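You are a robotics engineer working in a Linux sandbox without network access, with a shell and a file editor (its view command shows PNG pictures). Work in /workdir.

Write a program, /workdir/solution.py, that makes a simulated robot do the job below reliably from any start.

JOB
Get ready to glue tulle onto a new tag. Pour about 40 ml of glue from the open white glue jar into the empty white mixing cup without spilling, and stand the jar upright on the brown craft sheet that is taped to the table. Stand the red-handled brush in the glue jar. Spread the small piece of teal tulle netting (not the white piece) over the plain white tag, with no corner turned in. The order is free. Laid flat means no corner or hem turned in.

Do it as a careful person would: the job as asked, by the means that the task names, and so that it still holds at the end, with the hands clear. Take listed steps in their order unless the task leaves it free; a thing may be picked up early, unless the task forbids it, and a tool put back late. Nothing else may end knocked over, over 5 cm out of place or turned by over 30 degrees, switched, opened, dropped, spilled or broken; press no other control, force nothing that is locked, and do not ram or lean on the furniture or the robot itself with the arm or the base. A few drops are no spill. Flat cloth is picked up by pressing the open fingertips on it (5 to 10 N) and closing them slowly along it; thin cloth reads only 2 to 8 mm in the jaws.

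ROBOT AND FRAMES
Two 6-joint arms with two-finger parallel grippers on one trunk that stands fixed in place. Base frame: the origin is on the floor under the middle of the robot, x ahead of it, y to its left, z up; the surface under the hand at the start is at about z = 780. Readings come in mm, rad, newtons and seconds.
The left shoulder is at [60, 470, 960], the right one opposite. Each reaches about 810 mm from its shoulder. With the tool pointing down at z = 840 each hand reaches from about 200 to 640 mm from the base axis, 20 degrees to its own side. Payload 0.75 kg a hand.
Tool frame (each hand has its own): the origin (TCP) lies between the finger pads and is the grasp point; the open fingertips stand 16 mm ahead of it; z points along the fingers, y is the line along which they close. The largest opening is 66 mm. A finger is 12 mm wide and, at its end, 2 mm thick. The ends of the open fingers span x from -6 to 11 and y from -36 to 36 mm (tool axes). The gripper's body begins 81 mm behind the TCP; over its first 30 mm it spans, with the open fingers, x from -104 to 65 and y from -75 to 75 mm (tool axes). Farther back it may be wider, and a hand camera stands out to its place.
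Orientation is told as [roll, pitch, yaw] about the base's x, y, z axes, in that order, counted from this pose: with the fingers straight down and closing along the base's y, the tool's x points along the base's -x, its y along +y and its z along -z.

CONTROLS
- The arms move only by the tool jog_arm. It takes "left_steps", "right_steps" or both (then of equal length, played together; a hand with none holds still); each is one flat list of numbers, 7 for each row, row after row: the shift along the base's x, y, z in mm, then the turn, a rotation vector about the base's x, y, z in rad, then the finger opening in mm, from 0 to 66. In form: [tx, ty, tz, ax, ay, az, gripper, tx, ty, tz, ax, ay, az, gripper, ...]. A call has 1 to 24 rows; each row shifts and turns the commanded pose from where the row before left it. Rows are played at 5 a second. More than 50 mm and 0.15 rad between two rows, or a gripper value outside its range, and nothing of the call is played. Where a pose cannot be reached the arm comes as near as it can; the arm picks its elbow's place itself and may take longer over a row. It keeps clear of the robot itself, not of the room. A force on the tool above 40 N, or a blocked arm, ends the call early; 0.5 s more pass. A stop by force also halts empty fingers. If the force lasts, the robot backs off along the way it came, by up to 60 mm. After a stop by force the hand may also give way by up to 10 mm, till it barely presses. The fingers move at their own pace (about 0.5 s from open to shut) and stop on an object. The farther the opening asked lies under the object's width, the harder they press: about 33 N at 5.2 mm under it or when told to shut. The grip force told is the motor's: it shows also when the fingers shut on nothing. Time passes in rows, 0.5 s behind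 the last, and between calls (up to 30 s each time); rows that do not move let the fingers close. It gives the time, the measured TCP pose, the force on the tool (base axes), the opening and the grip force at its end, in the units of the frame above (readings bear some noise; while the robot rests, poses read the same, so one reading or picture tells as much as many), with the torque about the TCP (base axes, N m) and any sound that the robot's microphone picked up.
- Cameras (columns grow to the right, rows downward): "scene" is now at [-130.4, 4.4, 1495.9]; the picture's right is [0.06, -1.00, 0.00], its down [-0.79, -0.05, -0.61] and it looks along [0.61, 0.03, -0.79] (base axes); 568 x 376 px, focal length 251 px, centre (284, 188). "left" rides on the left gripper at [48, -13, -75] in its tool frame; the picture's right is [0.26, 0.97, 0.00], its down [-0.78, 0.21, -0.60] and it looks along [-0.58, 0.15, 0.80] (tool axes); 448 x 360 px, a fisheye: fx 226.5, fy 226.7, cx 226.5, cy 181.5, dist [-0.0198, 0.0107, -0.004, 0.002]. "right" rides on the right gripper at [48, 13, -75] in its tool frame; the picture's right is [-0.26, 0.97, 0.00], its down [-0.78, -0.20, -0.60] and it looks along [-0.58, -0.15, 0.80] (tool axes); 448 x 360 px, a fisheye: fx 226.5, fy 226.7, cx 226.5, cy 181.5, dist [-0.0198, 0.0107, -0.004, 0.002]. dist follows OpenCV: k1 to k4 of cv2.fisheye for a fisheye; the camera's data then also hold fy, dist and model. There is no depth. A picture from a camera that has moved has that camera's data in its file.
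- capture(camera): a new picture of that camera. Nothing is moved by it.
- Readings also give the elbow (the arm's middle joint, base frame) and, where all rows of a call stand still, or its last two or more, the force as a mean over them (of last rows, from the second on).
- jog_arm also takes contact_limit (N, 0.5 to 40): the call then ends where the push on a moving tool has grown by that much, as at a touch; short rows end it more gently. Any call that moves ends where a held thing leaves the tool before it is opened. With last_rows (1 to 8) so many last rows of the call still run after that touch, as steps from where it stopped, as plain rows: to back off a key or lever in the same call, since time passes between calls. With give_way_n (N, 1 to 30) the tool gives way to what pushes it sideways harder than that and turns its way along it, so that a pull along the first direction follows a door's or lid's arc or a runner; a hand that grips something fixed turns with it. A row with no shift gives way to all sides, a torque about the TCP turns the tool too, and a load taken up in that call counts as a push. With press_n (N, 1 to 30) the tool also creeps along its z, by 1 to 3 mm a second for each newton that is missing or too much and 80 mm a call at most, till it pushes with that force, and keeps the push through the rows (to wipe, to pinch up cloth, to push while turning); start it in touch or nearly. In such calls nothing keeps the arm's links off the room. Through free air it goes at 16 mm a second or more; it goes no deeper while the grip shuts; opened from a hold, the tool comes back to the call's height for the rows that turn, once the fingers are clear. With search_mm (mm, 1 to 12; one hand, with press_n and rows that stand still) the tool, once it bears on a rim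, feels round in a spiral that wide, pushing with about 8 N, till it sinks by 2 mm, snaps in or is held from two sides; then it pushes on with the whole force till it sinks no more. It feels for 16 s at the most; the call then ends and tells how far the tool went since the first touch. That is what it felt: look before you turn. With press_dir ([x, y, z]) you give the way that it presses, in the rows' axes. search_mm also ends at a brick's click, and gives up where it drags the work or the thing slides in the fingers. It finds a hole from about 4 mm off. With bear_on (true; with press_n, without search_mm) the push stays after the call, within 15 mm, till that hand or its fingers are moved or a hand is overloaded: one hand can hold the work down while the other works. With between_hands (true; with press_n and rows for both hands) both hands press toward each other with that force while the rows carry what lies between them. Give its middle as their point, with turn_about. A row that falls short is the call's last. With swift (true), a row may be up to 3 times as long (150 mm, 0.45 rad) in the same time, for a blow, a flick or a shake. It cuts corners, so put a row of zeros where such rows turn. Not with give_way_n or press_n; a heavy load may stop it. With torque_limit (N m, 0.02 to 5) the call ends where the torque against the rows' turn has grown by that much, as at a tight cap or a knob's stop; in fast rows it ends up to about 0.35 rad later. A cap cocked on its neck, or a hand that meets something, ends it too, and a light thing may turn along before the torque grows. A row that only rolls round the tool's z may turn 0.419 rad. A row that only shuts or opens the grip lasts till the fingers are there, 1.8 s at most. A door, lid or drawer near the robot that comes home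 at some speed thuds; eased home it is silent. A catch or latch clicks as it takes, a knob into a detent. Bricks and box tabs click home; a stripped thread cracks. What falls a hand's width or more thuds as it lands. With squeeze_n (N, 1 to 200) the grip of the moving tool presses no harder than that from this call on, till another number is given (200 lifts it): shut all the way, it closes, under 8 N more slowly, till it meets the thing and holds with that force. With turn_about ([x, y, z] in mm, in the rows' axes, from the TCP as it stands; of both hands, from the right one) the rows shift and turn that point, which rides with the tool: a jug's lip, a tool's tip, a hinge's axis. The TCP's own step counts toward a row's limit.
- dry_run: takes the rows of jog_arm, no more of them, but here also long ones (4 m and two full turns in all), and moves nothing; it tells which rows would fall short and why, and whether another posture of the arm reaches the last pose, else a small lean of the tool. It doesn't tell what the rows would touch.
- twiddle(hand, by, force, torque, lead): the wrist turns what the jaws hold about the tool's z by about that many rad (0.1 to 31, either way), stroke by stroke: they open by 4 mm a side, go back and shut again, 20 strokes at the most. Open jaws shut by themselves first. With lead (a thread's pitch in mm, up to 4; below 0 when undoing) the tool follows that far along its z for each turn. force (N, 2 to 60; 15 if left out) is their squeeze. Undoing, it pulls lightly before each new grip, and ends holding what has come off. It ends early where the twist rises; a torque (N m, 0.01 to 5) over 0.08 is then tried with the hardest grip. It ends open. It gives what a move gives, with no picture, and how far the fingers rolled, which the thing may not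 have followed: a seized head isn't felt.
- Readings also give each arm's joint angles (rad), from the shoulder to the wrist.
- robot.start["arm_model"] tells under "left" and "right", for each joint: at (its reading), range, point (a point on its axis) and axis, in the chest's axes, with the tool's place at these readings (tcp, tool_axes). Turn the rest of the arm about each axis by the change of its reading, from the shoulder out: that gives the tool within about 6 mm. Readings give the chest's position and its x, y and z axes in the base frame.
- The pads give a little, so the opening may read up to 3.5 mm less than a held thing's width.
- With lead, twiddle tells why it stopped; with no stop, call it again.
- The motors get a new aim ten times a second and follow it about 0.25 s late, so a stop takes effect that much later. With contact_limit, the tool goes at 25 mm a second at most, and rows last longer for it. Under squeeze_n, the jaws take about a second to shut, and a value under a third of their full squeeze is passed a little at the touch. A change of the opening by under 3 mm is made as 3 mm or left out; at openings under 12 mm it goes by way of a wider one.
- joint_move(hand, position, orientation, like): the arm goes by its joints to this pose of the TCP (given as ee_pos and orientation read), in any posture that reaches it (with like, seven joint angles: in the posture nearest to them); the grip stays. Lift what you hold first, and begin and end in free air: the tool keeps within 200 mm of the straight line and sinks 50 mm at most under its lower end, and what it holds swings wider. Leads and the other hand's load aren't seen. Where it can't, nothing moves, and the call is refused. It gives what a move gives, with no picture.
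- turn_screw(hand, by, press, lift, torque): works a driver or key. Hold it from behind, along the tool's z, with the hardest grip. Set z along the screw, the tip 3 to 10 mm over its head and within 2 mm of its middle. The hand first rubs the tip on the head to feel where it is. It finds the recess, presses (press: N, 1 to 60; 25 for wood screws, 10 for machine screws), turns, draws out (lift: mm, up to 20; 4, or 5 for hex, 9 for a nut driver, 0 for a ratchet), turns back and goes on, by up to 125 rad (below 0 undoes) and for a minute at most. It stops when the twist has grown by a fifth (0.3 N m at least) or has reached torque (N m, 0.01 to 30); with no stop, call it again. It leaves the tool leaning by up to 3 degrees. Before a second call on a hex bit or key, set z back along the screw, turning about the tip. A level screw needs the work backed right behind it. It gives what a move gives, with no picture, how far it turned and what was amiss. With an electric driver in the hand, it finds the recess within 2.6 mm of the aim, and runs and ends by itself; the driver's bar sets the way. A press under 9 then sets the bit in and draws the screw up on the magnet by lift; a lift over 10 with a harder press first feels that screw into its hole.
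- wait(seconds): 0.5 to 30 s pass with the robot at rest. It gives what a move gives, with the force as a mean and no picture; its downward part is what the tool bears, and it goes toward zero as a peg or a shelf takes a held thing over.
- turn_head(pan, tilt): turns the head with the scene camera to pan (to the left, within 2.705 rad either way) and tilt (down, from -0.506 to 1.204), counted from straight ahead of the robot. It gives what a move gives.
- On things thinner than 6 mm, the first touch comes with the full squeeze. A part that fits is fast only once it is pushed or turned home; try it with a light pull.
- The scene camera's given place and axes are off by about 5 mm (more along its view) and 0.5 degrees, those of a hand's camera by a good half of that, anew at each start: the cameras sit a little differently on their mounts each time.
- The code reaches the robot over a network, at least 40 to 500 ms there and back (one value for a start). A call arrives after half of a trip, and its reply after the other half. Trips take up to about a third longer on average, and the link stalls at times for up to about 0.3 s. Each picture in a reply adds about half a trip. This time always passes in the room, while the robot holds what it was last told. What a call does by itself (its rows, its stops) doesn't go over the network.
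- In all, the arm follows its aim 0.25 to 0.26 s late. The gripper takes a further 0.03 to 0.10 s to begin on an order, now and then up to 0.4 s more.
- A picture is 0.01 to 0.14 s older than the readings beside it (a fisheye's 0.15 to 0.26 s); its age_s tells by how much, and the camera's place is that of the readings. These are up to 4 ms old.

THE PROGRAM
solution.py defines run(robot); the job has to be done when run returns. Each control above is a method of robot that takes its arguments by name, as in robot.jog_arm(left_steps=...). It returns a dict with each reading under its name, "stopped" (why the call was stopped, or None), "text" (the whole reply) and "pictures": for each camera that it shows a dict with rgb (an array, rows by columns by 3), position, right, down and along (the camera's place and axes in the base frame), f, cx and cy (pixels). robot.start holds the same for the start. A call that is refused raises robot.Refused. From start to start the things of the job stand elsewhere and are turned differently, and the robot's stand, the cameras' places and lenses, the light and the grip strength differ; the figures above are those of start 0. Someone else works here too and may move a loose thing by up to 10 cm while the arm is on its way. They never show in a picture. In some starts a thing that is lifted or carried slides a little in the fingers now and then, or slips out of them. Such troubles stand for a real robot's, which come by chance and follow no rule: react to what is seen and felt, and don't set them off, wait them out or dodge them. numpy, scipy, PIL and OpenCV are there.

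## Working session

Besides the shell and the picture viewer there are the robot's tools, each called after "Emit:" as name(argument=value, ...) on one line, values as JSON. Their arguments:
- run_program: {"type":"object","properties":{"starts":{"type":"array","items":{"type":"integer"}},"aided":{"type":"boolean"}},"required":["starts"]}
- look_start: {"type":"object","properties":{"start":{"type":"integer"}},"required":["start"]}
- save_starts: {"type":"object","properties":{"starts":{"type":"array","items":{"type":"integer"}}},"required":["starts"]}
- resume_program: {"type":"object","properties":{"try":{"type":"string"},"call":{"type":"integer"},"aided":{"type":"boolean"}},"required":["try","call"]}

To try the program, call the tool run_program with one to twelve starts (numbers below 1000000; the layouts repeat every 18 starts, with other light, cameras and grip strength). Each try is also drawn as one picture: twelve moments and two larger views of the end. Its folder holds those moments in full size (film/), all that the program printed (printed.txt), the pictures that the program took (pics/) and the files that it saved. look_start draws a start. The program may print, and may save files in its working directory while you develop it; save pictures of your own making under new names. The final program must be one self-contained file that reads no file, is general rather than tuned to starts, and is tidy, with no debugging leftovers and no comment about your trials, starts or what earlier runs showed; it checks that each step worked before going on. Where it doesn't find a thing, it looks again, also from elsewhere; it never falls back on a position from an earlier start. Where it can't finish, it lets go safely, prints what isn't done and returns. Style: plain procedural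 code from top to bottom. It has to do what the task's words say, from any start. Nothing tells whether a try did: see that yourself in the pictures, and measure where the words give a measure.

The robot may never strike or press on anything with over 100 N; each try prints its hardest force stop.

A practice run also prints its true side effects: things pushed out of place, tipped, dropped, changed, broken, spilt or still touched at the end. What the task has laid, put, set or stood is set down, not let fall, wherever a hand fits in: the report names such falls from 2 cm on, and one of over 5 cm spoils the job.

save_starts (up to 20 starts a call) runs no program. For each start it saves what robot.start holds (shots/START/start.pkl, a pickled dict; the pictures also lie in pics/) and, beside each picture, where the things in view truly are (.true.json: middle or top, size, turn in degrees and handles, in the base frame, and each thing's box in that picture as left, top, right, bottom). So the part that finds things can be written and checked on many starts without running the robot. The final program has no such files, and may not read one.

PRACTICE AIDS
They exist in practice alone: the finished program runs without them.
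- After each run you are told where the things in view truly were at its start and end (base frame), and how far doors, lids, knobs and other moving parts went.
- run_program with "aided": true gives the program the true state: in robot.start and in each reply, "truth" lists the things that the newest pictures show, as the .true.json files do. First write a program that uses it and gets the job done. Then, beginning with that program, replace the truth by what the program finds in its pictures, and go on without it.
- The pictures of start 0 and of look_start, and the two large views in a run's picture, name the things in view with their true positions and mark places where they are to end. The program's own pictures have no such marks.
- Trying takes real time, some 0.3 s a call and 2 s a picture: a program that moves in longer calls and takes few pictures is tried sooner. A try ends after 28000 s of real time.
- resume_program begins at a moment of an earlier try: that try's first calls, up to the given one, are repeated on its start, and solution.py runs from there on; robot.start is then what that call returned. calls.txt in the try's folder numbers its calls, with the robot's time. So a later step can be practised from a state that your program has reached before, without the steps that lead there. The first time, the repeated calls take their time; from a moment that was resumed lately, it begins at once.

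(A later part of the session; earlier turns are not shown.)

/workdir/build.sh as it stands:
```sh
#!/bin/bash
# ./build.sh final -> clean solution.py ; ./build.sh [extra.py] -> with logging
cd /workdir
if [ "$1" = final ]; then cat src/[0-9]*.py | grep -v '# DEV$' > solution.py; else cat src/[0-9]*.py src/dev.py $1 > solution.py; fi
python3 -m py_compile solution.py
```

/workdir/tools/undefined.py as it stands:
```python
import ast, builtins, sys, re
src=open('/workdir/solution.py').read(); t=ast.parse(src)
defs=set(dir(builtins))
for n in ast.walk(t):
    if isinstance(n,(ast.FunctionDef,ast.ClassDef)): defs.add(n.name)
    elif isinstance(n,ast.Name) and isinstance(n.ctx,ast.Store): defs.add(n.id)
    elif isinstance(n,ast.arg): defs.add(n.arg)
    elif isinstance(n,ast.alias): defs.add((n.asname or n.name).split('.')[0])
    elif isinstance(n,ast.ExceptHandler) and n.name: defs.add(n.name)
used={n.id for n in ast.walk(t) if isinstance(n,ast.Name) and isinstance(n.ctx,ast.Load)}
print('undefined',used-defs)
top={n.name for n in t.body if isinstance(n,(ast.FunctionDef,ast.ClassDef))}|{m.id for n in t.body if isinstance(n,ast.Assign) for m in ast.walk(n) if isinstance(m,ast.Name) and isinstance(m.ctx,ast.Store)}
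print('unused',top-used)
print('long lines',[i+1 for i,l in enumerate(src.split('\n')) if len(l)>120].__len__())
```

View /workdir/view/a.png

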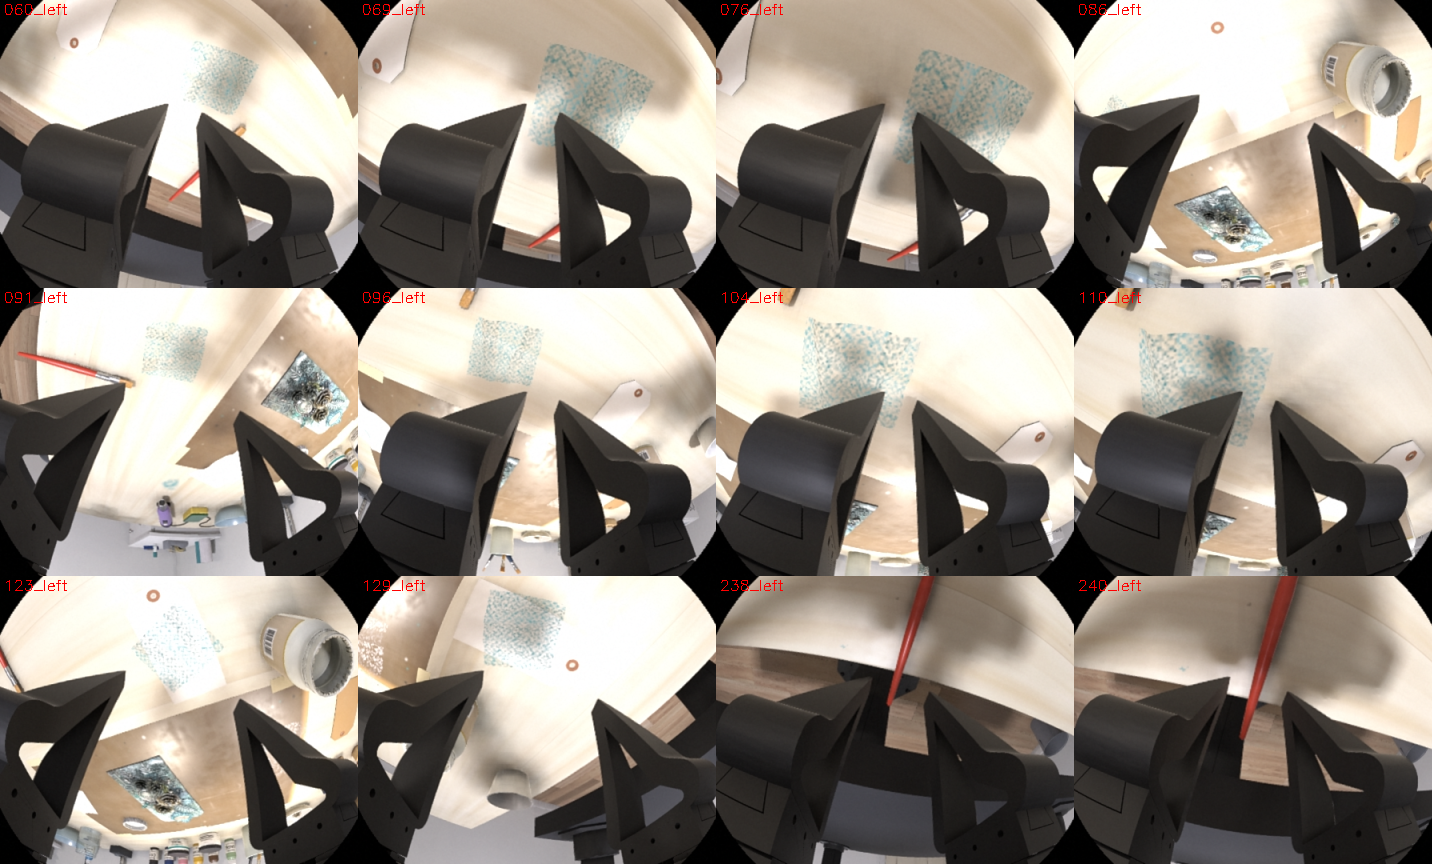

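```bash
cd /workdir && cat src/dev.py && ./build.sh tools/e22.py && wc -l solution.py
```

```text
import pickle, sys
LOG = []
np.set_printoptions(precision=1, suppress=True, linewidth=250)
D = np.radians
OUT = open('dev.txt', 'w'); TRUE = {}
def fmt(v):
    if isinstance(v, (float, np.floating)): return f'{v:.2f}' if abs(v) < 3 else f'{v:.1f}'
    if isinstance(v, np.ndarray): return '[' + ' '.join(fmt(float(x)) for x in v.ravel()) + ']'
    if isinstance(v, (tuple, list)): return '(' + ', '.join(fmt(x) for x in v) + ')'
    return str(v)
def absorb(things):
    for t in things or []:
        if t['name'] == 'tulle piece' and max(np.ptp(np.array(t['own_corners'])[:, :2], axis=0)) > 112 and t['centre'][0] > 560: continue
        if 'centre' in t or t['name'] == 'craft sheet': TRUE[t['name']] = t
def note(*a):
    print(f"{STATE['reply']['t']:.0f}s#{len(LOG) - 1}", *[fmt(v) for v in a], file=OUT, flush=True)
plain_look, plain_run = look, run
def look(robot, camera, tries=3):
    class Tap:
        def capture(s, camera): s.r = robot.capture(camera=camera); return s.r
    tap = Tap(); pic = plain_look(tap, camera, tries); f = sys._getframe(1); names = []
    while f and len(names) < 3: names.append(f.f_code.co_name); f = f.f_back
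    LOG.append(dict(tag='<'.join(names), camera=camera, pic={k: v for k, v in pic.items() if k != 'shades'}, reply={k: v for k, v in STATE['reply'].items() if k not in ('pictures', 'text', 'arm_model')}, truth=tap.r.get('truth'), state={k: STATE.get(k) for k in ('mouth', 'rim', 'tilt')}))
    absorb(tap.r.get('truth')); STATE['absorbed'] = STATE['reply']['t']
    return pic
def truth(name):
    if STATE['reply']['t'] != STATE.get('absorbed'): absorb(STATE['reply'].get('truth'))
    return TRUE.get(name)
NAMES = {'jar': 'glue jar', 'cup': 'mixing cup', 'tag': 'white chipboard tag', 'tulle': 'tulle piece', 'brush': 'glue brush', 'bare spot': 'craft sheet'}
def compare(name, found):
    t = truth(NAMES[name])
    return '' if not t or not found else 'err' + fmt((found['at'] - (t.get('centre') or t['top']))[:2])
def tuls():
    t = truth('tulle piece'); return t and f"T{fmt(np.array(t['centre']))} cz {[int(c[2]) - 780 for c in t['own_corners']]} top {t['top_z'] - 780} open {t['lies_open']}"
def true_offset():
    t, g = truth('tulle piece'), truth('white chipboard tag')
    return t and g and 'off' + fmt(rz(-D(g['yaw'] + 90))[:2] @ (np.array(t['centre']) - g['centre']))
def true_jar():
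    t = truth('glue jar'); return t and f"J{fmt(np.array(t['centre']))} tilt {t['tilt']}"
def true_brush():
    t = truth('glue brush'); return t and f"B{fmt(np.array(t['centre']))} tilt {t['tilt']} z {t['foot_top_z']}"
def true_miss():
    b, j = truth('glue brush'), truth('glue jar')
    if not b or not j: return ''
    a = bearing('left', np.array(j['centre'])) - D(30); tilt = D(min(b['tilt'], 180 - b['tilt'])); c = np.array(b['centre'])
    return 'miss' + fmt((rz(-a) @ (c - j['centre']))[:2] - [(c[2] - 865) * np.tan(tilt), 0])
def SKIP(step): return False
def run(robot):
    absorb(robot.start.get('truth'))
    try:
        plain_run(robot)
    except Exception as e:
        import traceback; traceback.print_exc(file=OUT); print('EXC', repr(e))
    finally:
        OUT.flush(); pickle.dump(LOG, open('log.pkl', 'wb'))
1509 solution.py
```

```bash
cd /workdir && grep -n "DEV" src/*.py | cut -c1-200
```

```text
src/10_arm.py:156:        if STATE['reply']['stopped']: note('STOPPED', hand, STATE['reply']['stopped'], opening(hand))  # DEV
src/10_arm.py:225:    if STATE['reply']['stopped']: note('STOPPED fingers', STATE['reply']['stopped'])  # DEV
src/10_arm.py:234:    note('  sunk', pose(hand)[0] - position, reading(hand + '_contact_force'))  # DEV
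src/10_arm.py:236:    note('  pressed', pose(hand)[0] - position, reading(hand + '_contact_force'))  # DEV
src/35_flat.py:117:    note('  sheet', points.reshape(-1, 3)[score.argmax()], score.max(), np.where(np.linalg.norm(points-points.reshape(-1, 3)[score.argmax()],axis=2)>90,score,0).max())  # DEV
src/35_flat.py:137:    note('  clutter', clutter[place], distance[place])  # DEV
src/40_search.py:29:    note('  notice', name, found and (found['at'], found['score']), compare(name, found))  # DEV
src/40_search.py:46:            note('  survey', name, STATE['seen'][name]['at'], [f['score'] for f in finds], compare(name, STATE['seen'][name]))  # DEV
src/50_tulle.py:117:        note('  slid', shift, tuls())  # DEV
src/50_tulle.py:133:    note('  hem offset', steps.argmax() * 0.5 - 15.25, steps.max())  # DEV
src/50_tulle.py:172:        note('  down', miss @ outward, miss @ np.cross(UP, outward), hem[2], tuls())  # DEV
src/50_tulle.py:180:    note('PINCH', opening('left'), ON_CLOTH - miss @ outward, 'lean', lean_of(axes), tuls())  # DEV
src/50_tulle.py:188:    note('OVER', along, across, tulle['area'] / TULLE_AREA, tuls(), true_offset())  # DEV
src/50_tulle.py:218:    note('plan', cost, side[0], lean_of(axes), facing, tulle['area'], tuls())  # DEV
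src/50_tulle.py:221:    note('  sight error', sight_error)  # DEV
src/50_tulle.py:225:    note('  lifted', pose('left')[0] - poses[0][0], tuls())  # DEV
src/50_tulle.py:230:    note('  laid', tuls(), reading('left_contact_force'))  # DEV
src/60_jar.py:14:    note('  crust', middle, middle - guess, share, clear)  # DEV
src/60_jar.py:41:    note('jar shut', opening('left'), reading('left_grip_force'), rz(-azimuth) @ (pose('left')[0] - mouth))  # DEV
src/60_jar.py:54:    note('  grip', JAR_GRASP @ STATE['mouth'], clear, opening('left'), true_jar())  # DEV
src/60_jar.py:89:        note('  rim', seen - rim, clear)  # DEV
src/60_jar.py:105:            STATE['rim'] = rim  # DEV
src/60_jar.py:115:            note('PORTION', tilt, STATE['glue'], true_jar())  # DEV
src/60_jar.py:127:    note('jar down', true_jar())  # DEV
src/60_jar.py:134:    note('JAR', true_jar())  # DEV
src/70_brush.py:34:        note('  handle', aside, direction, np.percentile(offsets @ along, 99.7))  # DEV
src/70_brush.py:46:    note('brush', hand, point, along, np.degrees(np.arccos(-axes[2, 2])))  # DEV
src/70_brush.py:55:    note('brush shut', opening(hand), true_brush())  # DEV
src/70_brush.py:88:    note('  watch', middle - mouth, share)  # DEV
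src/70_brush.py:126:        note('  sights', sights, true_brush(), true_jar())  # DEV
src/70_brush.py:132:        note('ALIGN', axes.T @ shift, gap, true_miss())  # DEV
src/70_brush.py:143:    look(robot, 'right'); note('brush in', true_brush(), true_jar(), true_miss())  # DEV
src/70_brush.py:157:            note('BRUSH', 100 * float(np.nanmedian(green) - np.nanpercentile(green, 3)), true_brush(), true_jar())  # DEV
src/90_run.py:24:    if SKIP(step): return  # DEV
src/90_run.py:32:            note('TROUBLE', repr(reason))  # DEV
```

Emit:
run_program(starts=[126,127,128,129,130,131,132,135,136,138,139,142], aided=true)

```text
start 126: the program ran to its end; ended at 279 s after 147 calls; force stops 0; side effects: cup tipped; spilled 41 ml or g; cup was pushed out of place; cup is still touched; something was spilt; picture: runs/030_start126/film.png
truly, at the start (base frame, mm): glue jar middle [492.0, 261.0, 822.0], turned 80.0 degrees; mixing cup middle [362.0, 340.0, 805.0], turned 40.0 degrees; craft sheet top [740.0, 120.0, 780.0], turned -90.0 degrees; glue brush middle [338.0, -5.0, 785.0], turned -90.0 degrees; tulle piece middle [490.0, -1.0, 783.0], its own corners [[450.0, 30.0, 780.0], [461.0, -42.0, 781.0], [530.0, -34.0, 781.0], [518.0, 41.0, 782.0]], 99% lying open; white chipboard tag top [370.0, 116.0, 781.0], turned -138.0 degrees; white chipboard tag middle [370.0, 116.0, 781.0], turned -138.0 degrees; brown chipboard tag middle [650.0, 480.0, 781.0], turned -87.0 degrees; tulle piece middle [688.0, 341.0, 783.0], its own corners [[625.0, 386.0, 781.0], [628.0, 288.0, 781.0], [750.0, 288.0, 781.0], [747.0, 395.0, 782.0]], 92% lying open
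truly, at the end (base frame, mm): glue jar middle [644.0, 230.0, 823.0], turned 64.0 degrees; mixing cup middle [717.0, 340.0, 1142.0], turned 82.0 degrees; craft sheet top [740.0, 120.0, 780.0], turned -90.0 degrees; glue brush middle [658.0, 218.0, 865.0], turned 34.0 degrees; tulle piece middle [490.0, -1.0, 783.0], its own corners [[450.0, 30.0, 780.0], [461.0, -42.0, 781.0], [530.0, -34.0, 781.0], [518.0, 41.0, 782.0]], 99% lying open; white chipboard tag top [370.0, 116.0, 781.0], turned -138.0 degrees; tulle piece middle [689.0, 341.0, 782.0], its own corners [[625.0, 390.0, 780.0], [629.0, 285.0, 781.0], [751.0, 287.0, 781.0], [748.0, 397.0, 783.0]], 99% lying open; brown chipboard tag middle [650.0, 480.0, 781.0], turned -87.0 degrees; decorated tag middle [736.0, 99.0, 792.0], turned -87.0 degrees; wide brush middle [1017.0, 286.0, 865.0], turned -12.0 degrees; navy ink pad lid middle [895.0, 520.0, 794.0], turned -90.0 degrees; heat tool middle [647.0, -429.0, 805.0], turned -65.0 degrees; navy ink pad middle [895.0, 520.0, 787.0], turned -90.0 degrees; brush pot middle [1015.0, 270.0, 830.0], turned -90.0 degrees
truly, parts that move: heat tool switch slides from 0 (shut) to 10 (open) mm: 0 at the start, 0 to 0 on the way, 0 at the end
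The cup holds about 39 ml of glue.

start 127: the program ran to its end; ended at 305 s after 153 calls; force stops 0; side effects: cup tipped; spilled 41 ml or g; cup was pushed out of place; cup is still touched; something was spilt; picture: runs/030_start127/film.png
truly, at the start (base frame, mm): glue jar middle [459.0, 446.0, 822.0], turned -43.0 degrees; mixing cup middle [308.0, 271.0, 805.0], turned -146.0 degrees; craft sheet top [690.0, 70.0, 780.0], turned -90.0 degrees; glue brush middle [288.0, -55.0, 785.0], turned -90.0 degrees; tulle piece middle [440.0, -51.0, 783.0], its own corners [[400.0, -20.0, 780.0], [411.0, -92.0, 781.0], [480.0, -84.0, 781.0], [468.0, -9.0, 782.0]], 99% lying open; white chipboard tag top [448.0, 129.0, 781.0], turned -145.0 degrees; white chipboard tag middle [448.0, 129.0, 781.0], turned -145.0 degrees
truly, at the end (base frame, mm): glue jar middle [591.0, 183.0, 823.0], turned -51.0 degrees; mixing cup middle [691.0, 354.0, 1156.0], turned -101.0 degrees; craft sheet top [690.0, 70.0, 780.0], turned -90.0 degrees; glue brush middle [599.0, 166.0, 865.0], turned 23.0 degrees; tulle piece middle [440.0, -51.0, 783.0], its own corners [[400.0, -20.0, 780.0], [411.0, -92.0, 781.0], [480.0, -84.0, 781.0], [468.0, -9.0, 782.0]], 99% lying open; white chipboard tag top [448.0, 129.0, 781.0], turned -145.0 degrees; tulle piece middle [638.0, 291.0, 783.0], its own corners [[575.0, 336.0, 781.0], [577.0, 239.0, 781.0], [700.0, 237.0, 781.0], [697.0, 345.0, 780.0]], 93% lying open; dream stamp middle [750.0, 435.0, 793.0], turned -84.0 degrees; brown chipboard tag middle [600.0, 430.0, 781.0], turned -87.0 degrees; heat tool middle [597.0, -479.0, 805.0], turned -65.0 degrees; wide brush middle [967.0, 236.0, 865.0], turned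 -12.0 degrees; navy ink pad lid middle [845.0, 470.0, 794.0], turned -90.0 degrees; fine brush middle [972.0, 199.0, 865.0], turned -131.0 degrees; decorated tag middle [685.0, 49.0, 792.0], turned -87.0 degrees
truly, parts that move: embosser lever turns from -28 (shut) to 0 (open) degrees: -28 at the start, -28 to -28 on the way, -28 at the end; heat tool switch slides from 0 (shut) to 10 (open) mm: 0 at the start, 0 to 0 on the way, 0 at the end
The cup holds about 44 ml of glue.

start 128: the program ran to its end; ended at 301 s after 153 calls; force stops 0; side effects: cup tipped; spilled 38 ml or g; cup was pushed out of place; cup is still touched; something was spilt; picture: runs/030_start128/film.png
truly, at the start (base frame, mm): glue jar middle [502.0, 291.0, 822.0], turned -167.0 degrees; mixing cup middle [491.0, 174.0, 805.0], turned 109.0 degrees; craft sheet top [740.0, 70.0, 780.0], turned -90.0 degrees; glue brush middle [338.0, -55.0, 785.0], turned -90.0 degrees; tulle piece middle [490.0, -51.0, 783.0], its own corners [[450.0, -20.0, 780.0], [461.0, -92.0, 781.0], [530.0, -84.0, 781.0], [518.0, -9.0, 782.0]], 99% lying open; white chipboard tag top [451.0, 74.0, 781.0], turned -76.0 degrees; white chipboard tag middle [451.0, 74.0, 781.0], turned -76.0 degrees
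truly, at the end (base frame, mm): glue jar middle [642.0, 166.0, 823.0], turned -139.0 degrees; mixing cup middle [685.0, 315.0, 1157.0], turned 26.0 degrees; craft sheet top [740.0, 70.0, 780.0], turned -90.0 degrees; glue brush middle [651.0, 149.0, 865.0], turned 24.0 degrees; tulle piece middle [490.0, -51.0, 783.0], its own corners [[450.0, -20.0, 780.0], [461.0, -92.0, 781.0], [530.0, -84.0, 781.0], [518.0, -9.0, 782.0]], 99% lying open; white chipboard tag top [451.0, 74.0, 781.0], turned -76.0 degrees; tulle piece middle [688.0, 288.0, 782.0], its own corners [[625.0, 336.0, 780.0], [628.0, 235.0, 781.0], [751.0, 235.0, 781.0], [747.0, 346.0, 780.0]], 96% lying open; brown chipboard tag middle [650.0, 430.0, 781.0], turned -87.0 degrees; decorated tag middle [735.0, 49.0, 792.0], turned -87.0 degrees; heat tool middle [647.0, -479.0, 805.0], turned -65.0 degrees; wide brush middle [1017.0, 236.0, 865.0], turned -12.0 degrees
truly, parts that move: heat tool switch slides from 0 (shut) to 10 (open) mm: 0 at the start, 0 to 0 on the way, 0 at the end
The cup holds about 39 ml of glue.

start 129: the program ran to its end; ended at 295 s after 154 calls; force stops 0; side effects: cup tipped; spilled 36 ml or g; cup was pushed out of place; cup is still touched; something was spilt; picture: runs/030_start129/film.png
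truly, at the start (base frame, mm): glue jar middle [483.0, 422.0, 822.0], turned -56.0 degrees; mixing cup middle [300.0, 343.0, 805.0], turned -153.0 degrees; craft sheet top [690.0, -30.0, 780.0], turned -90.0 degrees; glue brush middle [288.0, -155.0, 785.0], turned -90.0 degrees; tulle piece middle [440.0, -151.0, 783.0], its own corners [[400.0, -120.0, 780.0], [411.0, -192.0, 781.0], [480.0, -184.0, 781.0], [468.0, -109.0, 782.0]], 99% lying open; white chipboard tag top [353.0, 182.0, 781.0], turned 12.0 degrees; white chipboard tag middle [353.0, 182.0, 781.0], turned 12.0 degrees; brown chipboard tag middle [600.0, 330.0, 781.0], turned -87.0 degrees; grey chipboard tag middle [600.0, 530.0, 781.0], turned -88.0 degrees
truly, at the end (base frame, mm): glue jar middle [582.0, 79.0, 823.0], turned -72.0 degrees; mixing cup middle [699.0, 343.0, 1152.0], turned -84.0 degrees; craft sheet top [690.0, -30.0, 780.0], turned -90.0 degrees; glue brush middle [594.0, 64.0, 866.0], turned 7.0 degrees; tulle piece middle [440.0, -151.0, 783.0], its own corners [[400.0, -120.0, 780.0], [411.0, -192.0, 781.0], [480.0, -184.0, 781.0], [468.0, -109.0, 782.0]], 99% lying open; white chipboard tag top [353.0, 182.0, 781.0], turned 12.0 degrees; dream stamp middle [750.0, 335.0, 793.0], turned -84.0 degrees; brown chipboard tag middle [600.0, 330.0, 781.0], turned -87.0 degrees; thanks stamp middle [740.0, 425.0, 793.0], turned -93.0 degrees; tulle piece middle [638.0, 191.0, 783.0], its own corners [[575.0, 236.0, 781.0], [578.0, 138.0, 781.0], [700.0, 138.0, 781.0], [697.0, 245.0, 782.0]], 92% lying open; navy ink pad lid middle [845.0, 370.0, 794.0], turned -90.0 degrees; heat tool middle [597.0, -579.0, 805.0], turned -65.0 degrees; grey chipboard tag middle [600.0, 530.0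, 781.0], turned -88.0 degrees; wide brush middle [967.0, 136.0, 865.0], turned -12.0 degrees
truly, parts that move: embosser lever turns from -28 (shut) to 0 (open) degrees: -28 at the start, -28 to -28 on the way, -28 at the end; heat tool switch slides from 0 (shut) to 10 (open) mm: 0 at the start, 0 to 0 on the way, 0 at the end
The cup holds about 38 ml of glue.

start 130: the program ran to its end; ended at 320 s after 172 calls; force stops 0; side effects: cup tipped; spilled 40 ml or g; cup was pushed out of place; cup is still touched; something was spilt; picture: runs/030_start130/film.png
truly, at the start (base frame, mm): glue jar middle [504.0, 298.0, 822.0], turned 94.0 degrees; mixing cup middle [361.0, 402.0, 805.0], turned -118.0 degrees; craft sheet top [740.0, 70.0, 780.0], turned -90.0 degrees; glue brush middle [338.0, -55.0, 785.0], turned -90.0 degrees; tulle piece middle [490.0, -51.0, 783.0], its own corners [[450.0, -20.0, 780.0], [461.0, -92.0, 781.0], [530.0, -84.0, 781.0], [518.0, -9.0, 782.0]], 99% lying open; white chipboard tag top [472.0, 180.0, 781.0], turned 93.0 degrees; white chipboard tag middle [472.0, 180.0, 781.0], turned 93.0 degrees
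truly, at the end (base frame, mm): glue jar middle [633.0, 166.0, 823.0], turned 68.0 degrees; mixing cup middle [699.0, 319.0, 1150.0], turned -110.0 degrees; craft sheet top [740.0, 70.0, 780.0], turned -90.0 degrees; glue brush middle [642.0, 149.0, 865.0], turned 29.0 degrees; tulle piece middle [490.0, -51.0, 783.0], its own corners [[450.0, -20.0, 780.0], [461.0, -92.0, 781.0], [530.0, -84.0, 781.0], [518.0, -9.0, 782.0]], 99% lying open; white chipboard tag top [472.0, 180.0, 781.0], turned 93.0 degrees; tulle piece middle [688.0, 289.0, 783.0], its own corners [[625.0, 336.0, 780.0], [627.0, 235.0, 781.0], [750.0, 235.0, 781.0], [747.0, 345.0, 780.0]], 96% lying open; brown chipboard tag middle [650.0, 430.0, 781.0], turned -87.0 degrees; white chipboard tag middle [472.0, 180.0, 781.0], turned 93.0 degrees; decorated tag middle [735.0, 49.0, 792.0], turned -87.0 degrees; wide brush middle [1017.0, 236.0, 865.0], turned -12.0 degrees; heat tool middle [647.0, -479.0, 805.0], turned -65.0 degrees
The cup holds about 40 ml of glue.

start 131: the program ran to its end; ended at 279 s after 164 calls; force stops 0; side effects: cup tipped; spilled 37 ml or g; cup was pushed out of place; cup is still touched; something was spilt; picture: runs/030_start131/film.png
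truly, at the start (base frame, mm): glue jar middle [394.0, 213.0, 822.0], turned -102.0 degrees; mixing cup middle [351.0, 367.0, 805.0], turned 166.0 degrees; craft sheet top [740.0, 120.0, 780.0], turned -90.0 degrees; glue brush middle [338.0, -5.0, 785.0], turned -90.0 degrees; tulle piece middle [490.0, -1.0, 783.0], its own corners [[450.0, 30.0, 780.0], [461.0, -42.0, 781.0], [530.0, -34.0, 781.0], [518.0, 41.0, 782.0]], 99% lying open; white chipboard tag top [345.0, 95.0, 781.0], turned 15.0 degrees; heat tool middle [647.0, -429.0, 805.0], turned -65.0 degrees; white chipboard tag middle [345.0, 95.0, 781.0], turned 15.0 degrees; sponge middle [765.0, -430.0, 796.0]
truly, at the end (base frame, mm): glue jar middle [639.0, 233.0, 823.0], turned -107.0 degrees; mixing cup middle [707.0, 338.0, 1154.0], turned -15.0 degrees; craft sheet top [740.0, 120.0, 780.0], turned -90.0 degrees; glue brush middle [650.0, 218.0, 865.0], turned 30.0 degrees; tulle piece middle [490.0, -1.0, 783.0], its own corners [[450.0, 30.0, 780.0], [461.0, -42.0, 781.0], [530.0, -34.0, 781.0], [518.0, 41.0, 782.0]], 99% lying open; white chipboard tag top [345.0, 95.0, 781.0], turned 15.0 degrees; tulle piece middle [689.0, 341.0, 782.0], its own corners [[625.0, 390.0, 780.0], [628.0, 286.0, 781.0], [751.0, 287.0, 781.0], [748.0, 398.0, 784.0]], 99% lying open; brown chipboard tag middle [650.0, 480.0, 781.0], turned -87.0 degrees; decorated tag middle [735.0, 99.0, 792.0], turned -87.0 degrees; flat brush middle [994.0, 273.0, 865.0], turned 104.0 degrees; wide brush middle [1017.0, 286.0, 865.0], turned -12.0 degrees; heat tool middle [647.0, -429.0, 805.0], turned -65.0 degrees; fine brush middle [1022.0, 249.0, 865.0], turned -131.0 degrees
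truly, parts that move: heat tool switch slides from 0 (shut) to 10 (open) mm: 0 at the start, 0 to 0 on the way, 0 at the end
The cup holds about 41 ml of glue.

start 132: the program ran to its end; ended at 283 s after 139 calls; force stops 0; side effects: cup tipped; spilled 42 ml or g; cup was pushed out of place; cup is still touched; something was spilt; picture: runs/030_start132/film.png
truly, at the start (base frame, mm): glue jar middle [405.0, 181.0, 822.0], turned -79.0 degrees; mixing cup middle [359.0, 297.0, 805.0], turned 107.0 degrees; craft sheet top [690.0, 70.0, 780.0], turned -90.0 degrees; glue brush middle [288.0, -55.0, 785.0], turned -90.0 degrees; tulle piece middle [440.0, -51.0, 783.0], its own corners [[400.0, -20.0, 780.0], [411.0, -92.0, 781.0], [480.0, -84.0, 781.0], [468.0, -9.0, 782.0]], 99% lying open; white chipboard tag top [377.0, 74.0, 781.0], turned -86.0 degrees; white chipboard tag middle [377.0, 74.0, 781.0], turned -86.0 degrees
truly, at the end (base frame, mm): glue jar middle [573.0, 169.0, 823.0], turned -90.0 degrees; mixing cup middle [689.0, 331.0, 1154.0], turned 38.0 degrees; craft sheet top [690.0, 70.0, 780.0], turned -90.0 degrees; glue brush middle [582.0, 152.0, 865.0], turned 26.0 degrees; tulle piece middle [440.0, -51.0, 783.0], its own corners [[400.0, -20.0, 780.0], [411.0, -92.0, 781.0], [480.0, -84.0, 781.0], [468.0, -9.0, 782.0]], 99% lying open; white chipboard tag top [377.0, 74.0, 781.0], turned -86.0 degrees; tulle piece middle [638.0, 290.0, 783.0], its own corners [[575.0, 336.0, 781.0], [576.0, 239.0, 781.0], [699.0, 235.0, 781.0], [697.0, 345.0, 780.0]], 95% lying open; dream stamp middle [750.0, 435.0, 793.0], turned -84.0 degrees; brown chipboard tag middle [600.0, 430.0, 781.0], turned -87.0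 degrees; heat tool middle [597.0, -479.0, 805.0], turned -65.0 degrees; wide brush middle [967.0, 236.0, 865.0], turned -12.0 degrees; navy ink pad lid middle [845.0, 470.0, 794.0], turned -90.0 degrees; fine brush middle [972.0, 199.0, 865.0], turned -131.0 degrees; decorated tag middle [685.0, 49.0, 792.0], turned -87.0 degrees; brush pot middle [965.0, 220.0, 830.0], turned -90.0 degrees
The cup holds about 39 ml of glue.

start 135: the program ran to its end; ended at 302 s after 138 calls; force stops 0; side effects: cup tipped; spilled 36 ml or g; cup was pushed out of place; cup is still touched; something was spilt; picture: runs/030_start135/film.png
truly, at the start (base frame, mm): glue jar middle [499.0, 396.0, 822.0], turned -91.0 degrees; mixing cup middle [348.0, 353.0, 805.0], turned -27.0 degrees; craft sheet top [740.0, 70.0, 780.0], turned -90.0 degrees; glue brush middle [338.0, -55.0, 785.0], turned -90.0 degrees; tulle piece middle [490.0, -51.0, 783.0], its own corners [[450.0, -20.0, 780.0], [461.0, -92.0, 781.0], [530.0, -84.0, 781.0], [518.0, -9.0, 782.0]], 99% lying open; white chipboard tag top [455.0, 140.0, 781.0], turned -141.0 degrees; brown chipboard tag middle [650.0, 430.0, 781.0], turned -87.0 degrees; white chipboard tag middle [455.0, 140.0, 781.0], turned -141.0 degrees; tulle piece middle [688.0, 291.0, 783.0], its own corners [[625.0, 336.0, 781.0], [628.0, 238.0, 781.0], [750.0, 238.0, 781.0], [747.0, 345.0, 782.0]], 92% lying open; grey chipboard tag middle [650.0, 630.0, 781.0], turned -88.0 degrees
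truly, at the end (base frame, mm): glue jar middle [641.0, 174.0, 823.0], turned -86.0 degrees; mixing cup middle [692.0, 317.0, 1155.0], turned 166.0 degrees; craft sheet top [740.0, 70.0, 780.0], turned -90.0 degrees; glue brush middle [645.0, 156.0, 866.0], turned 24.0 degrees; tulle piece middle [490.0, -51.0, 783.0], its own corners [[450.0, -20.0, 780.0], [461.0, -92.0, 781.0], [530.0, -84.0, 781.0], [518.0, -9.0, 782.0]], 99% lying open; white chipboard tag top [455.0, 140.0, 781.0], turned -141.0 degrees; tulle piece middle [688.0, 289.0, 783.0], its own corners [[625.0, 336.0, 781.0], [627.0, 237.0, 781.0], [749.0, 235.0, 781.0], [748.0, 346.0, 780.0]], 98% lying open; brown chipboard tag middle [650.0, 430.0, 781.0], turned -87.0 degrees; decorated tag middle [735.0, 49.0, 792.0], turned -87.0 degrees; white chipboard tag middle [455.0, 140.0, 781.0], turned -141.0 degrees; heat tool middle [647.0, -479.0, 805.0], turned -65.0 degrees; wide brush middle [1017.0, 236.0, 865.0], turned -12.0 degrees
truly, parts that move: heat tool switch slides from 0 (shut) to 10 (open) mm: 0 at the start, 0 to 0 on the way, 0 at the end
The cup holds about 37 ml of glue.

start 136: the program ran to its end; ended at 319 s after 151 calls; force stops 0; side effects: cup tipped; spilled 43 ml or g; cup was pushed out of place; cup is still touched; something was spilt; picture: runs/030_start136/film.png
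truly, at the start (base frame, mm): glue jar middle [419.0, 249.0, 822.0], turned 84.0 degrees; mixing cup middle [309.0, 356.0, 805.0], turned -153.0 degrees; craft sheet top [690.0, 70.0, 780.0], turned -90.0 degrees; glue brush middle [288.0, -55.0, 785.0], turned -90.0 degrees; tulle piece middle [440.0, -51.0, 783.0], its own corners [[400.0, -20.0, 780.0], [411.0, -92.0, 781.0], [480.0, -84.0, 781.0], [468.0, -9.0, 782.0]], 99% lying open; white chipboard tag top [433.0, 109.0, 781.0], turned 47.0 degrees; white chipboard tag middle [433.0, 109.0, 781.0], turned 47.0 degrees
truly, at the end (base frame, mm): glue jar middle [579.0, 180.0, 823.0], turned 67.0 degrees; mixing cup middle [686.0, 338.0, 1160.0], turned -84.0 degrees; craft sheet top [690.0, 70.0, 780.0], turned -90.0 degrees; glue brush middle [586.0, 163.0, 865.0], turned 32.0 degrees; tulle piece middle [440.0, -51.0, 783.0], its own corners [[400.0, -20.0, 780.0], [411.0, -92.0, 781.0], [480.0, -84.0, 781.0], [468.0, -9.0, 782.0]], 99% lying open; white chipboard tag top [433.0, 109.0, 781.0], turned 47.0 degrees; tulle piece middle [638.0, 290.0, 783.0], its own corners [[575.0, 336.0, 781.0], [576.0, 239.0, 781.0], [699.0, 236.0, 781.0], [698.0, 345.0, 780.0]], 95% lying open; dream stamp middle [750.0, 435.0, 793.0], turned -84.0 degrees; brown chipboard tag middle [600.0, 430.0, 781.0], turned -87.0 degrees; heat tool middle [597.0, -479.0, 805.0], turned -65.0 degrees; flat brush middle [944.0, 223.0, 865.0], turned 104.0 degrees; wide brush middle [967.0, 236.0, 865.0], turned -12.0 degrees; navy ink pad lid middle [845.0, 470.0, 794.0], turned -90.0 degrees; fine brush middle [972.0, 199.0, 865.0], turned -131.0 degrees; decorated tag middle [685.0, 49.0, 792.0], turned -87.0 degrees
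The cup holds about 43 ml of glue.

start 138: the program ran to its end; ended at 283 s after 164 calls; force stops 0; side effects: cup tipped; spilled 44 ml or g; cup was pushed out of place; cup is still touched; something was spilt; picture: runs/030_start138/film.png
truly, at the start (base frame, mm): glue jar middle [388.0, 258.0, 822.0], turned 92.0 degrees; mixing cup middle [357.0, 429.0, 805.0], turned 167.0 degrees; craft sheet top [690.0, -30.0, 780.0], turned -90.0 degrees; glue brush middle [288.0, -155.0, 785.0], turned -90.0 degrees; tulle piece middle [440.0, -151.0, 783.0], its own corners [[400.0, -120.0, 780.0], [411.0, -192.0, 781.0], [480.0, -184.0, 781.0], [468.0, -109.0, 782.0]], 99% lying open; white chipboard tag top [353.0, 127.0, 781.0], turned -144.0 degrees; white chipboard tag middle [353.0, 127.0, 781.0], turned -144.0 degrees
truly, at the end (base frame, mm): glue jar middle [584.0, 67.0, 823.0], turned 75.0 degrees; mixing cup middle [693.0, 313.0, 1152.0], turned -14.0 degrees; craft sheet top [690.0, -30.0, 780.0], turned -90.0 degrees; glue brush middle [588.0, 48.0, 866.0], turned 0.0 degrees; tulle piece middle [440.0, -151.0, 783.0], its own corners [[400.0, -120.0, 780.0], [411.0, -192.0, 781.0], [480.0, -184.0, 781.0], [468.0, -109.0, 782.0]], 99% lying open; white chipboard tag top [353.0, 127.0, 781.0], turned -144.0 degrees; dream stamp middle [750.0, 335.0, 793.0], turned -84.0 degrees; brown chipboard tag middle [600.0, 330.0, 781.0], turned -87.0 degrees; tulle piece middle [638.0, 191.0, 783.0], its own corners [[575.0, 236.0, 781.0], [578.0, 138.0, 781.0], [700.0, 138.0, 781.0], [697.0, 245.0, 782.0]], 92% lying open; thanks stamp middle [740.0, 425.0, 793.0], turned -93.0 degrees; navy ink pad lid middle [845.0,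 370.0, 794.0], turned -90.0 degrees; heat tool middle [597.0, -579.0, 805.0], turned -65.0 degrees; wide brush middle [967.0, 136.0, 865.0], turned -12.0 degrees; grey chipboard tag middle [600.0, 530.0, 781.0], turned -88.0 degrees
truly, parts that move: embosser lever turns from -28 (shut) to 0 (open) degrees: -28 at the start, -28 to -28 on the way, -28 at the end
The cup holds about 45 ml of glue.

start 139: the program ran to its end; ended at 309 s after 141 calls; force stops 0; side effects: cup tipped; spilled 42 ml or g; cup was pushed out of place; cup is still touched; something was spilt; picture: runs/030_start139/film.png
truly, at the start (base frame, mm): glue jar middle [421.0, 244.0, 822.0], turned -7.0 degrees; mixing cup middle [284.0, 288.0, 805.0], turned 35.0 degrees; craft sheet top [690.0, 70.0, 780.0], turned -90.0 degrees; glue brush middle [288.0, -55.0, 785.0], turned -90.0 degrees; tulle piece middle [440.0, -51.0, 783.0], its own corners [[400.0, -20.0, 780.0], [411.0, -92.0, 781.0], [480.0, -84.0, 781.0], [468.0, -9.0, 782.0]], 99% lying open; white chipboard tag top [343.0, 151.0, 781.0], turned 95.0 degrees; white chipboard tag middle [343.0, 151.0, 781.0], turned 95.0 degrees; brown chipboard tag middle [600.0, 430.0, 781.0], turned -87.0 degrees; tulle piece middle [638.0, 291.0, 783.0], its own corners [[575.0, 336.0, 781.0], [578.0, 239.0, 781.0], [700.0, 238.0, 781.0], [697.0, 345.0, 782.0]], 92% lying open
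truly, at the end (base frame, mm): glue jar middle [581.0, 159.0, 823.0], turned 18.0 degrees; mixing cup middle [689.0, 306.0, 1154.0], turned 70.0 degrees; craft sheet top [690.0, 70.0, 780.0], turned -90.0 degrees; glue brush middle [589.0, 142.0, 865.0], turned 27.0 degrees; tulle piece middle [440.0, -51.0, 783.0], its own corners [[400.0, -20.0, 780.0], [411.0, -92.0, 781.0], [480.0, -84.0, 781.0], [468.0, -9.0, 782.0]], 99% lying open; white chipboard tag top [343.0, 151.0, 781.0], turned 95.0 degrees; tulle piece middle [638.0, 290.0, 783.0], its own corners [[575.0, 336.0, 781.0], [576.0, 239.0, 781.0], [699.0, 235.0, 781.0], [697.0, 345.0, 780.0]], 96% lying open; brown chipboard tag middle [600.0, 430.0, 781.0], turned -87.0 degrees; heat tool middle [597.0, -479.0, 805.0], turned -65.0 degrees; wide brush middle [967.0, 236.0, 865.0], turned -12.0 degrees; decorated tag middle [685.0, 49.0, 792.0], turned -87.0 degrees; fine brush middle [972.0, 199.0, 865.0], turned -131.0 degrees; navy ink pad lid middle [845.0, 470.0, 794.0], turned -90.0 degrees; brush pot middle [965.0, 220.0, 830.0], turned -90.0 degrees
The cup holds about 44 ml of glue.

start 142: the program ran to its end; ended at 292 s after 168 calls; force stops 0; side effects: cup tipped; spilled 34 ml or g; cup was pushed out of place; cup is still touched; something was spilt; picture: runs/030_start142/film.png
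truly, at the start (base frame, mm): glue jar middle [463.0, 259.0, 822.0], turned 131.0 degrees; mixing cup middle [352.0, 231.0, 805.0], turned -17.0 degrees; craft sheet top [690.0, 120.0, 780.0], turned -90.0 degrees; glue brush middle [288.0, -5.0, 785.0], turned -90.0 degrees; tulle piece middle [440.0, -1.0, 783.0], its own corners [[400.0, 30.0, 780.0], [411.0, -42.0, 781.0], [480.0, -34.0, 781.0], [468.0, 41.0, 782.0]], 99% lying open; white chipboard tag top [342.0, 116.0, 781.0], turned -80.0 degrees; white chipboard tag middle [342.0, 116.0, 781.0], turned -80.0 degrees
truly, at the end (base frame, mm): glue jar middle [614.0, 234.0, 823.0], turned 155.0 degrees; mixing cup middle [704.0, 366.0, 1149.0], turned 121.0 degrees; craft sheet top [690.0, 120.0, 780.0], turned -90.0 degrees; glue brush middle [623.0, 218.0, 865.0], turned 35.0 degrees; tulle piece middle [440.0, -1.0, 783.0], its own corners [[400.0, 30.0, 780.0], [411.0, -42.0, 781.0], [480.0, -34.0, 781.0], [468.0, 41.0, 782.0]], 99% lying open; white chipboard tag top [342.0, 116.0, 781.0], turned -80.0 degrees; tulle piece middle [638.0, 340.0, 783.0], its own corners [[575.0, 386.0, 781.0], [577.0, 288.0, 781.0], [699.0, 286.0, 781.0], [697.0, 396.0, 780.0]], 95% lying open; brown chipboard tag middle [600.0, 480.0, 781.0], turned -87.0 degrees; wide brush middle [967.0, 286.0, 865.0], turned -12.0 degrees; heat tool middle [597.0, -429.0, 805.0], turned -65.0 degrees; fine brush middle [972.0, 249.0, 865.0], turned -131.0 degrees; navy ink pad lid middle [845.0, 520.0, 794.0], turned -90.0 degrees; decorated tag middle [686.0, 99.0, 792.0], turned -87.0 degrees; navy ink pad middle [845.0, 520.0, 787.0], turned -90.0 degrees; brush pot middle [965.0, 270.0, 830.0], turned -90.0 degrees
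truly, parts that move: heat tool switch slides from 0 (shut) to 10 (open) mm: 0 at the start, 0 to 0 on the way, 0 at the end
The cup holds about 37 ml of glue.
```

```bash
cd /workdir && for f in src/[0-8]*.py; do python3 - "$f" <<'E'
import sys
p=sys.argv[1]; s=open(p).read(); t=s.rstrip('\n')+'\n\n\n'
if s!=t: print('fixed',p); open(p,'w').write(t)
E
done; ./build.sh final && diff solution.py final_v1.py; python3 -m pyflakes solution.py 2>/dev/null; python3 tools/undefined.py 2>&1 | tail -3; cat tools/e23.py
```

```text
fixed src/40_search.py
789,790d788
< 
< 
undefined set()
unused {'run'}
long lines 0

plain_locate, plain_watch = locate, watch_cup
DONE = set(); RNG = []
def locate(robot, name, hand='left', azimuth=None, distance=215):
    found = plain_locate(robot, name, hand, azimuth, distance)
    if not RNG: RNG.append(np.random.default_rng(int(abs(STATE['reply']['t']) * 1000)))
    caller = sys._getframe(1).f_code.co_name
    key = name
    ok = dict(tag='tag' not in DONE, tulle='tag' in DONE and 'dragged' in DONE, jar=True, cup='jar' in DONE and 'grasped' in DONE, brush='poured' in DONE).get(name)
    if name == 'jar' and 'jar' in DONE: DONE.add('grasped')
    if name == 'jar' and 'jar' not in DONE: DONE.add('grasped')
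    if ok and key not in DONE and hand == 'left':
        DONE.add(key)
        for _ in range(200):
            shift = RNG[0].uniform(35, 100) * heading(RNG[0].uniform(0, 7))
            p = found['at'] + shift
            others = [STATE['seen'][o]['at'] for o in ('jar', 'cup', 'tag', 'tulle') if o != name and o in STATE['seen']]
            if 300 < p[0] < 510 and all(apart(p, o) > 115 for o in others) and apart(p, SHOULDER['left']) < max(600, apart(found['at'], SHOULDER['left'])): break
        else:
            shift = shift * 0
        found['at'] = found['at'] + shift
        note('FALSE', name, shift)
    return found
plain_check = check_tulle
def check_tulle(robot):
    DONE.add('dragged'); plain_check(robot)
def watch_cup(robot, rim, search):
    if STATE['glue'] > 12 and 'slid' not in DONE:
        DONE.add('slid'); raise Unfinished('FAKE slide')
    return plain_watch(robot, rim, search)
plain_stand = stand_brush
def stand_brush(robot):
    DONE.add('poured'); plain_stand(robot)
```

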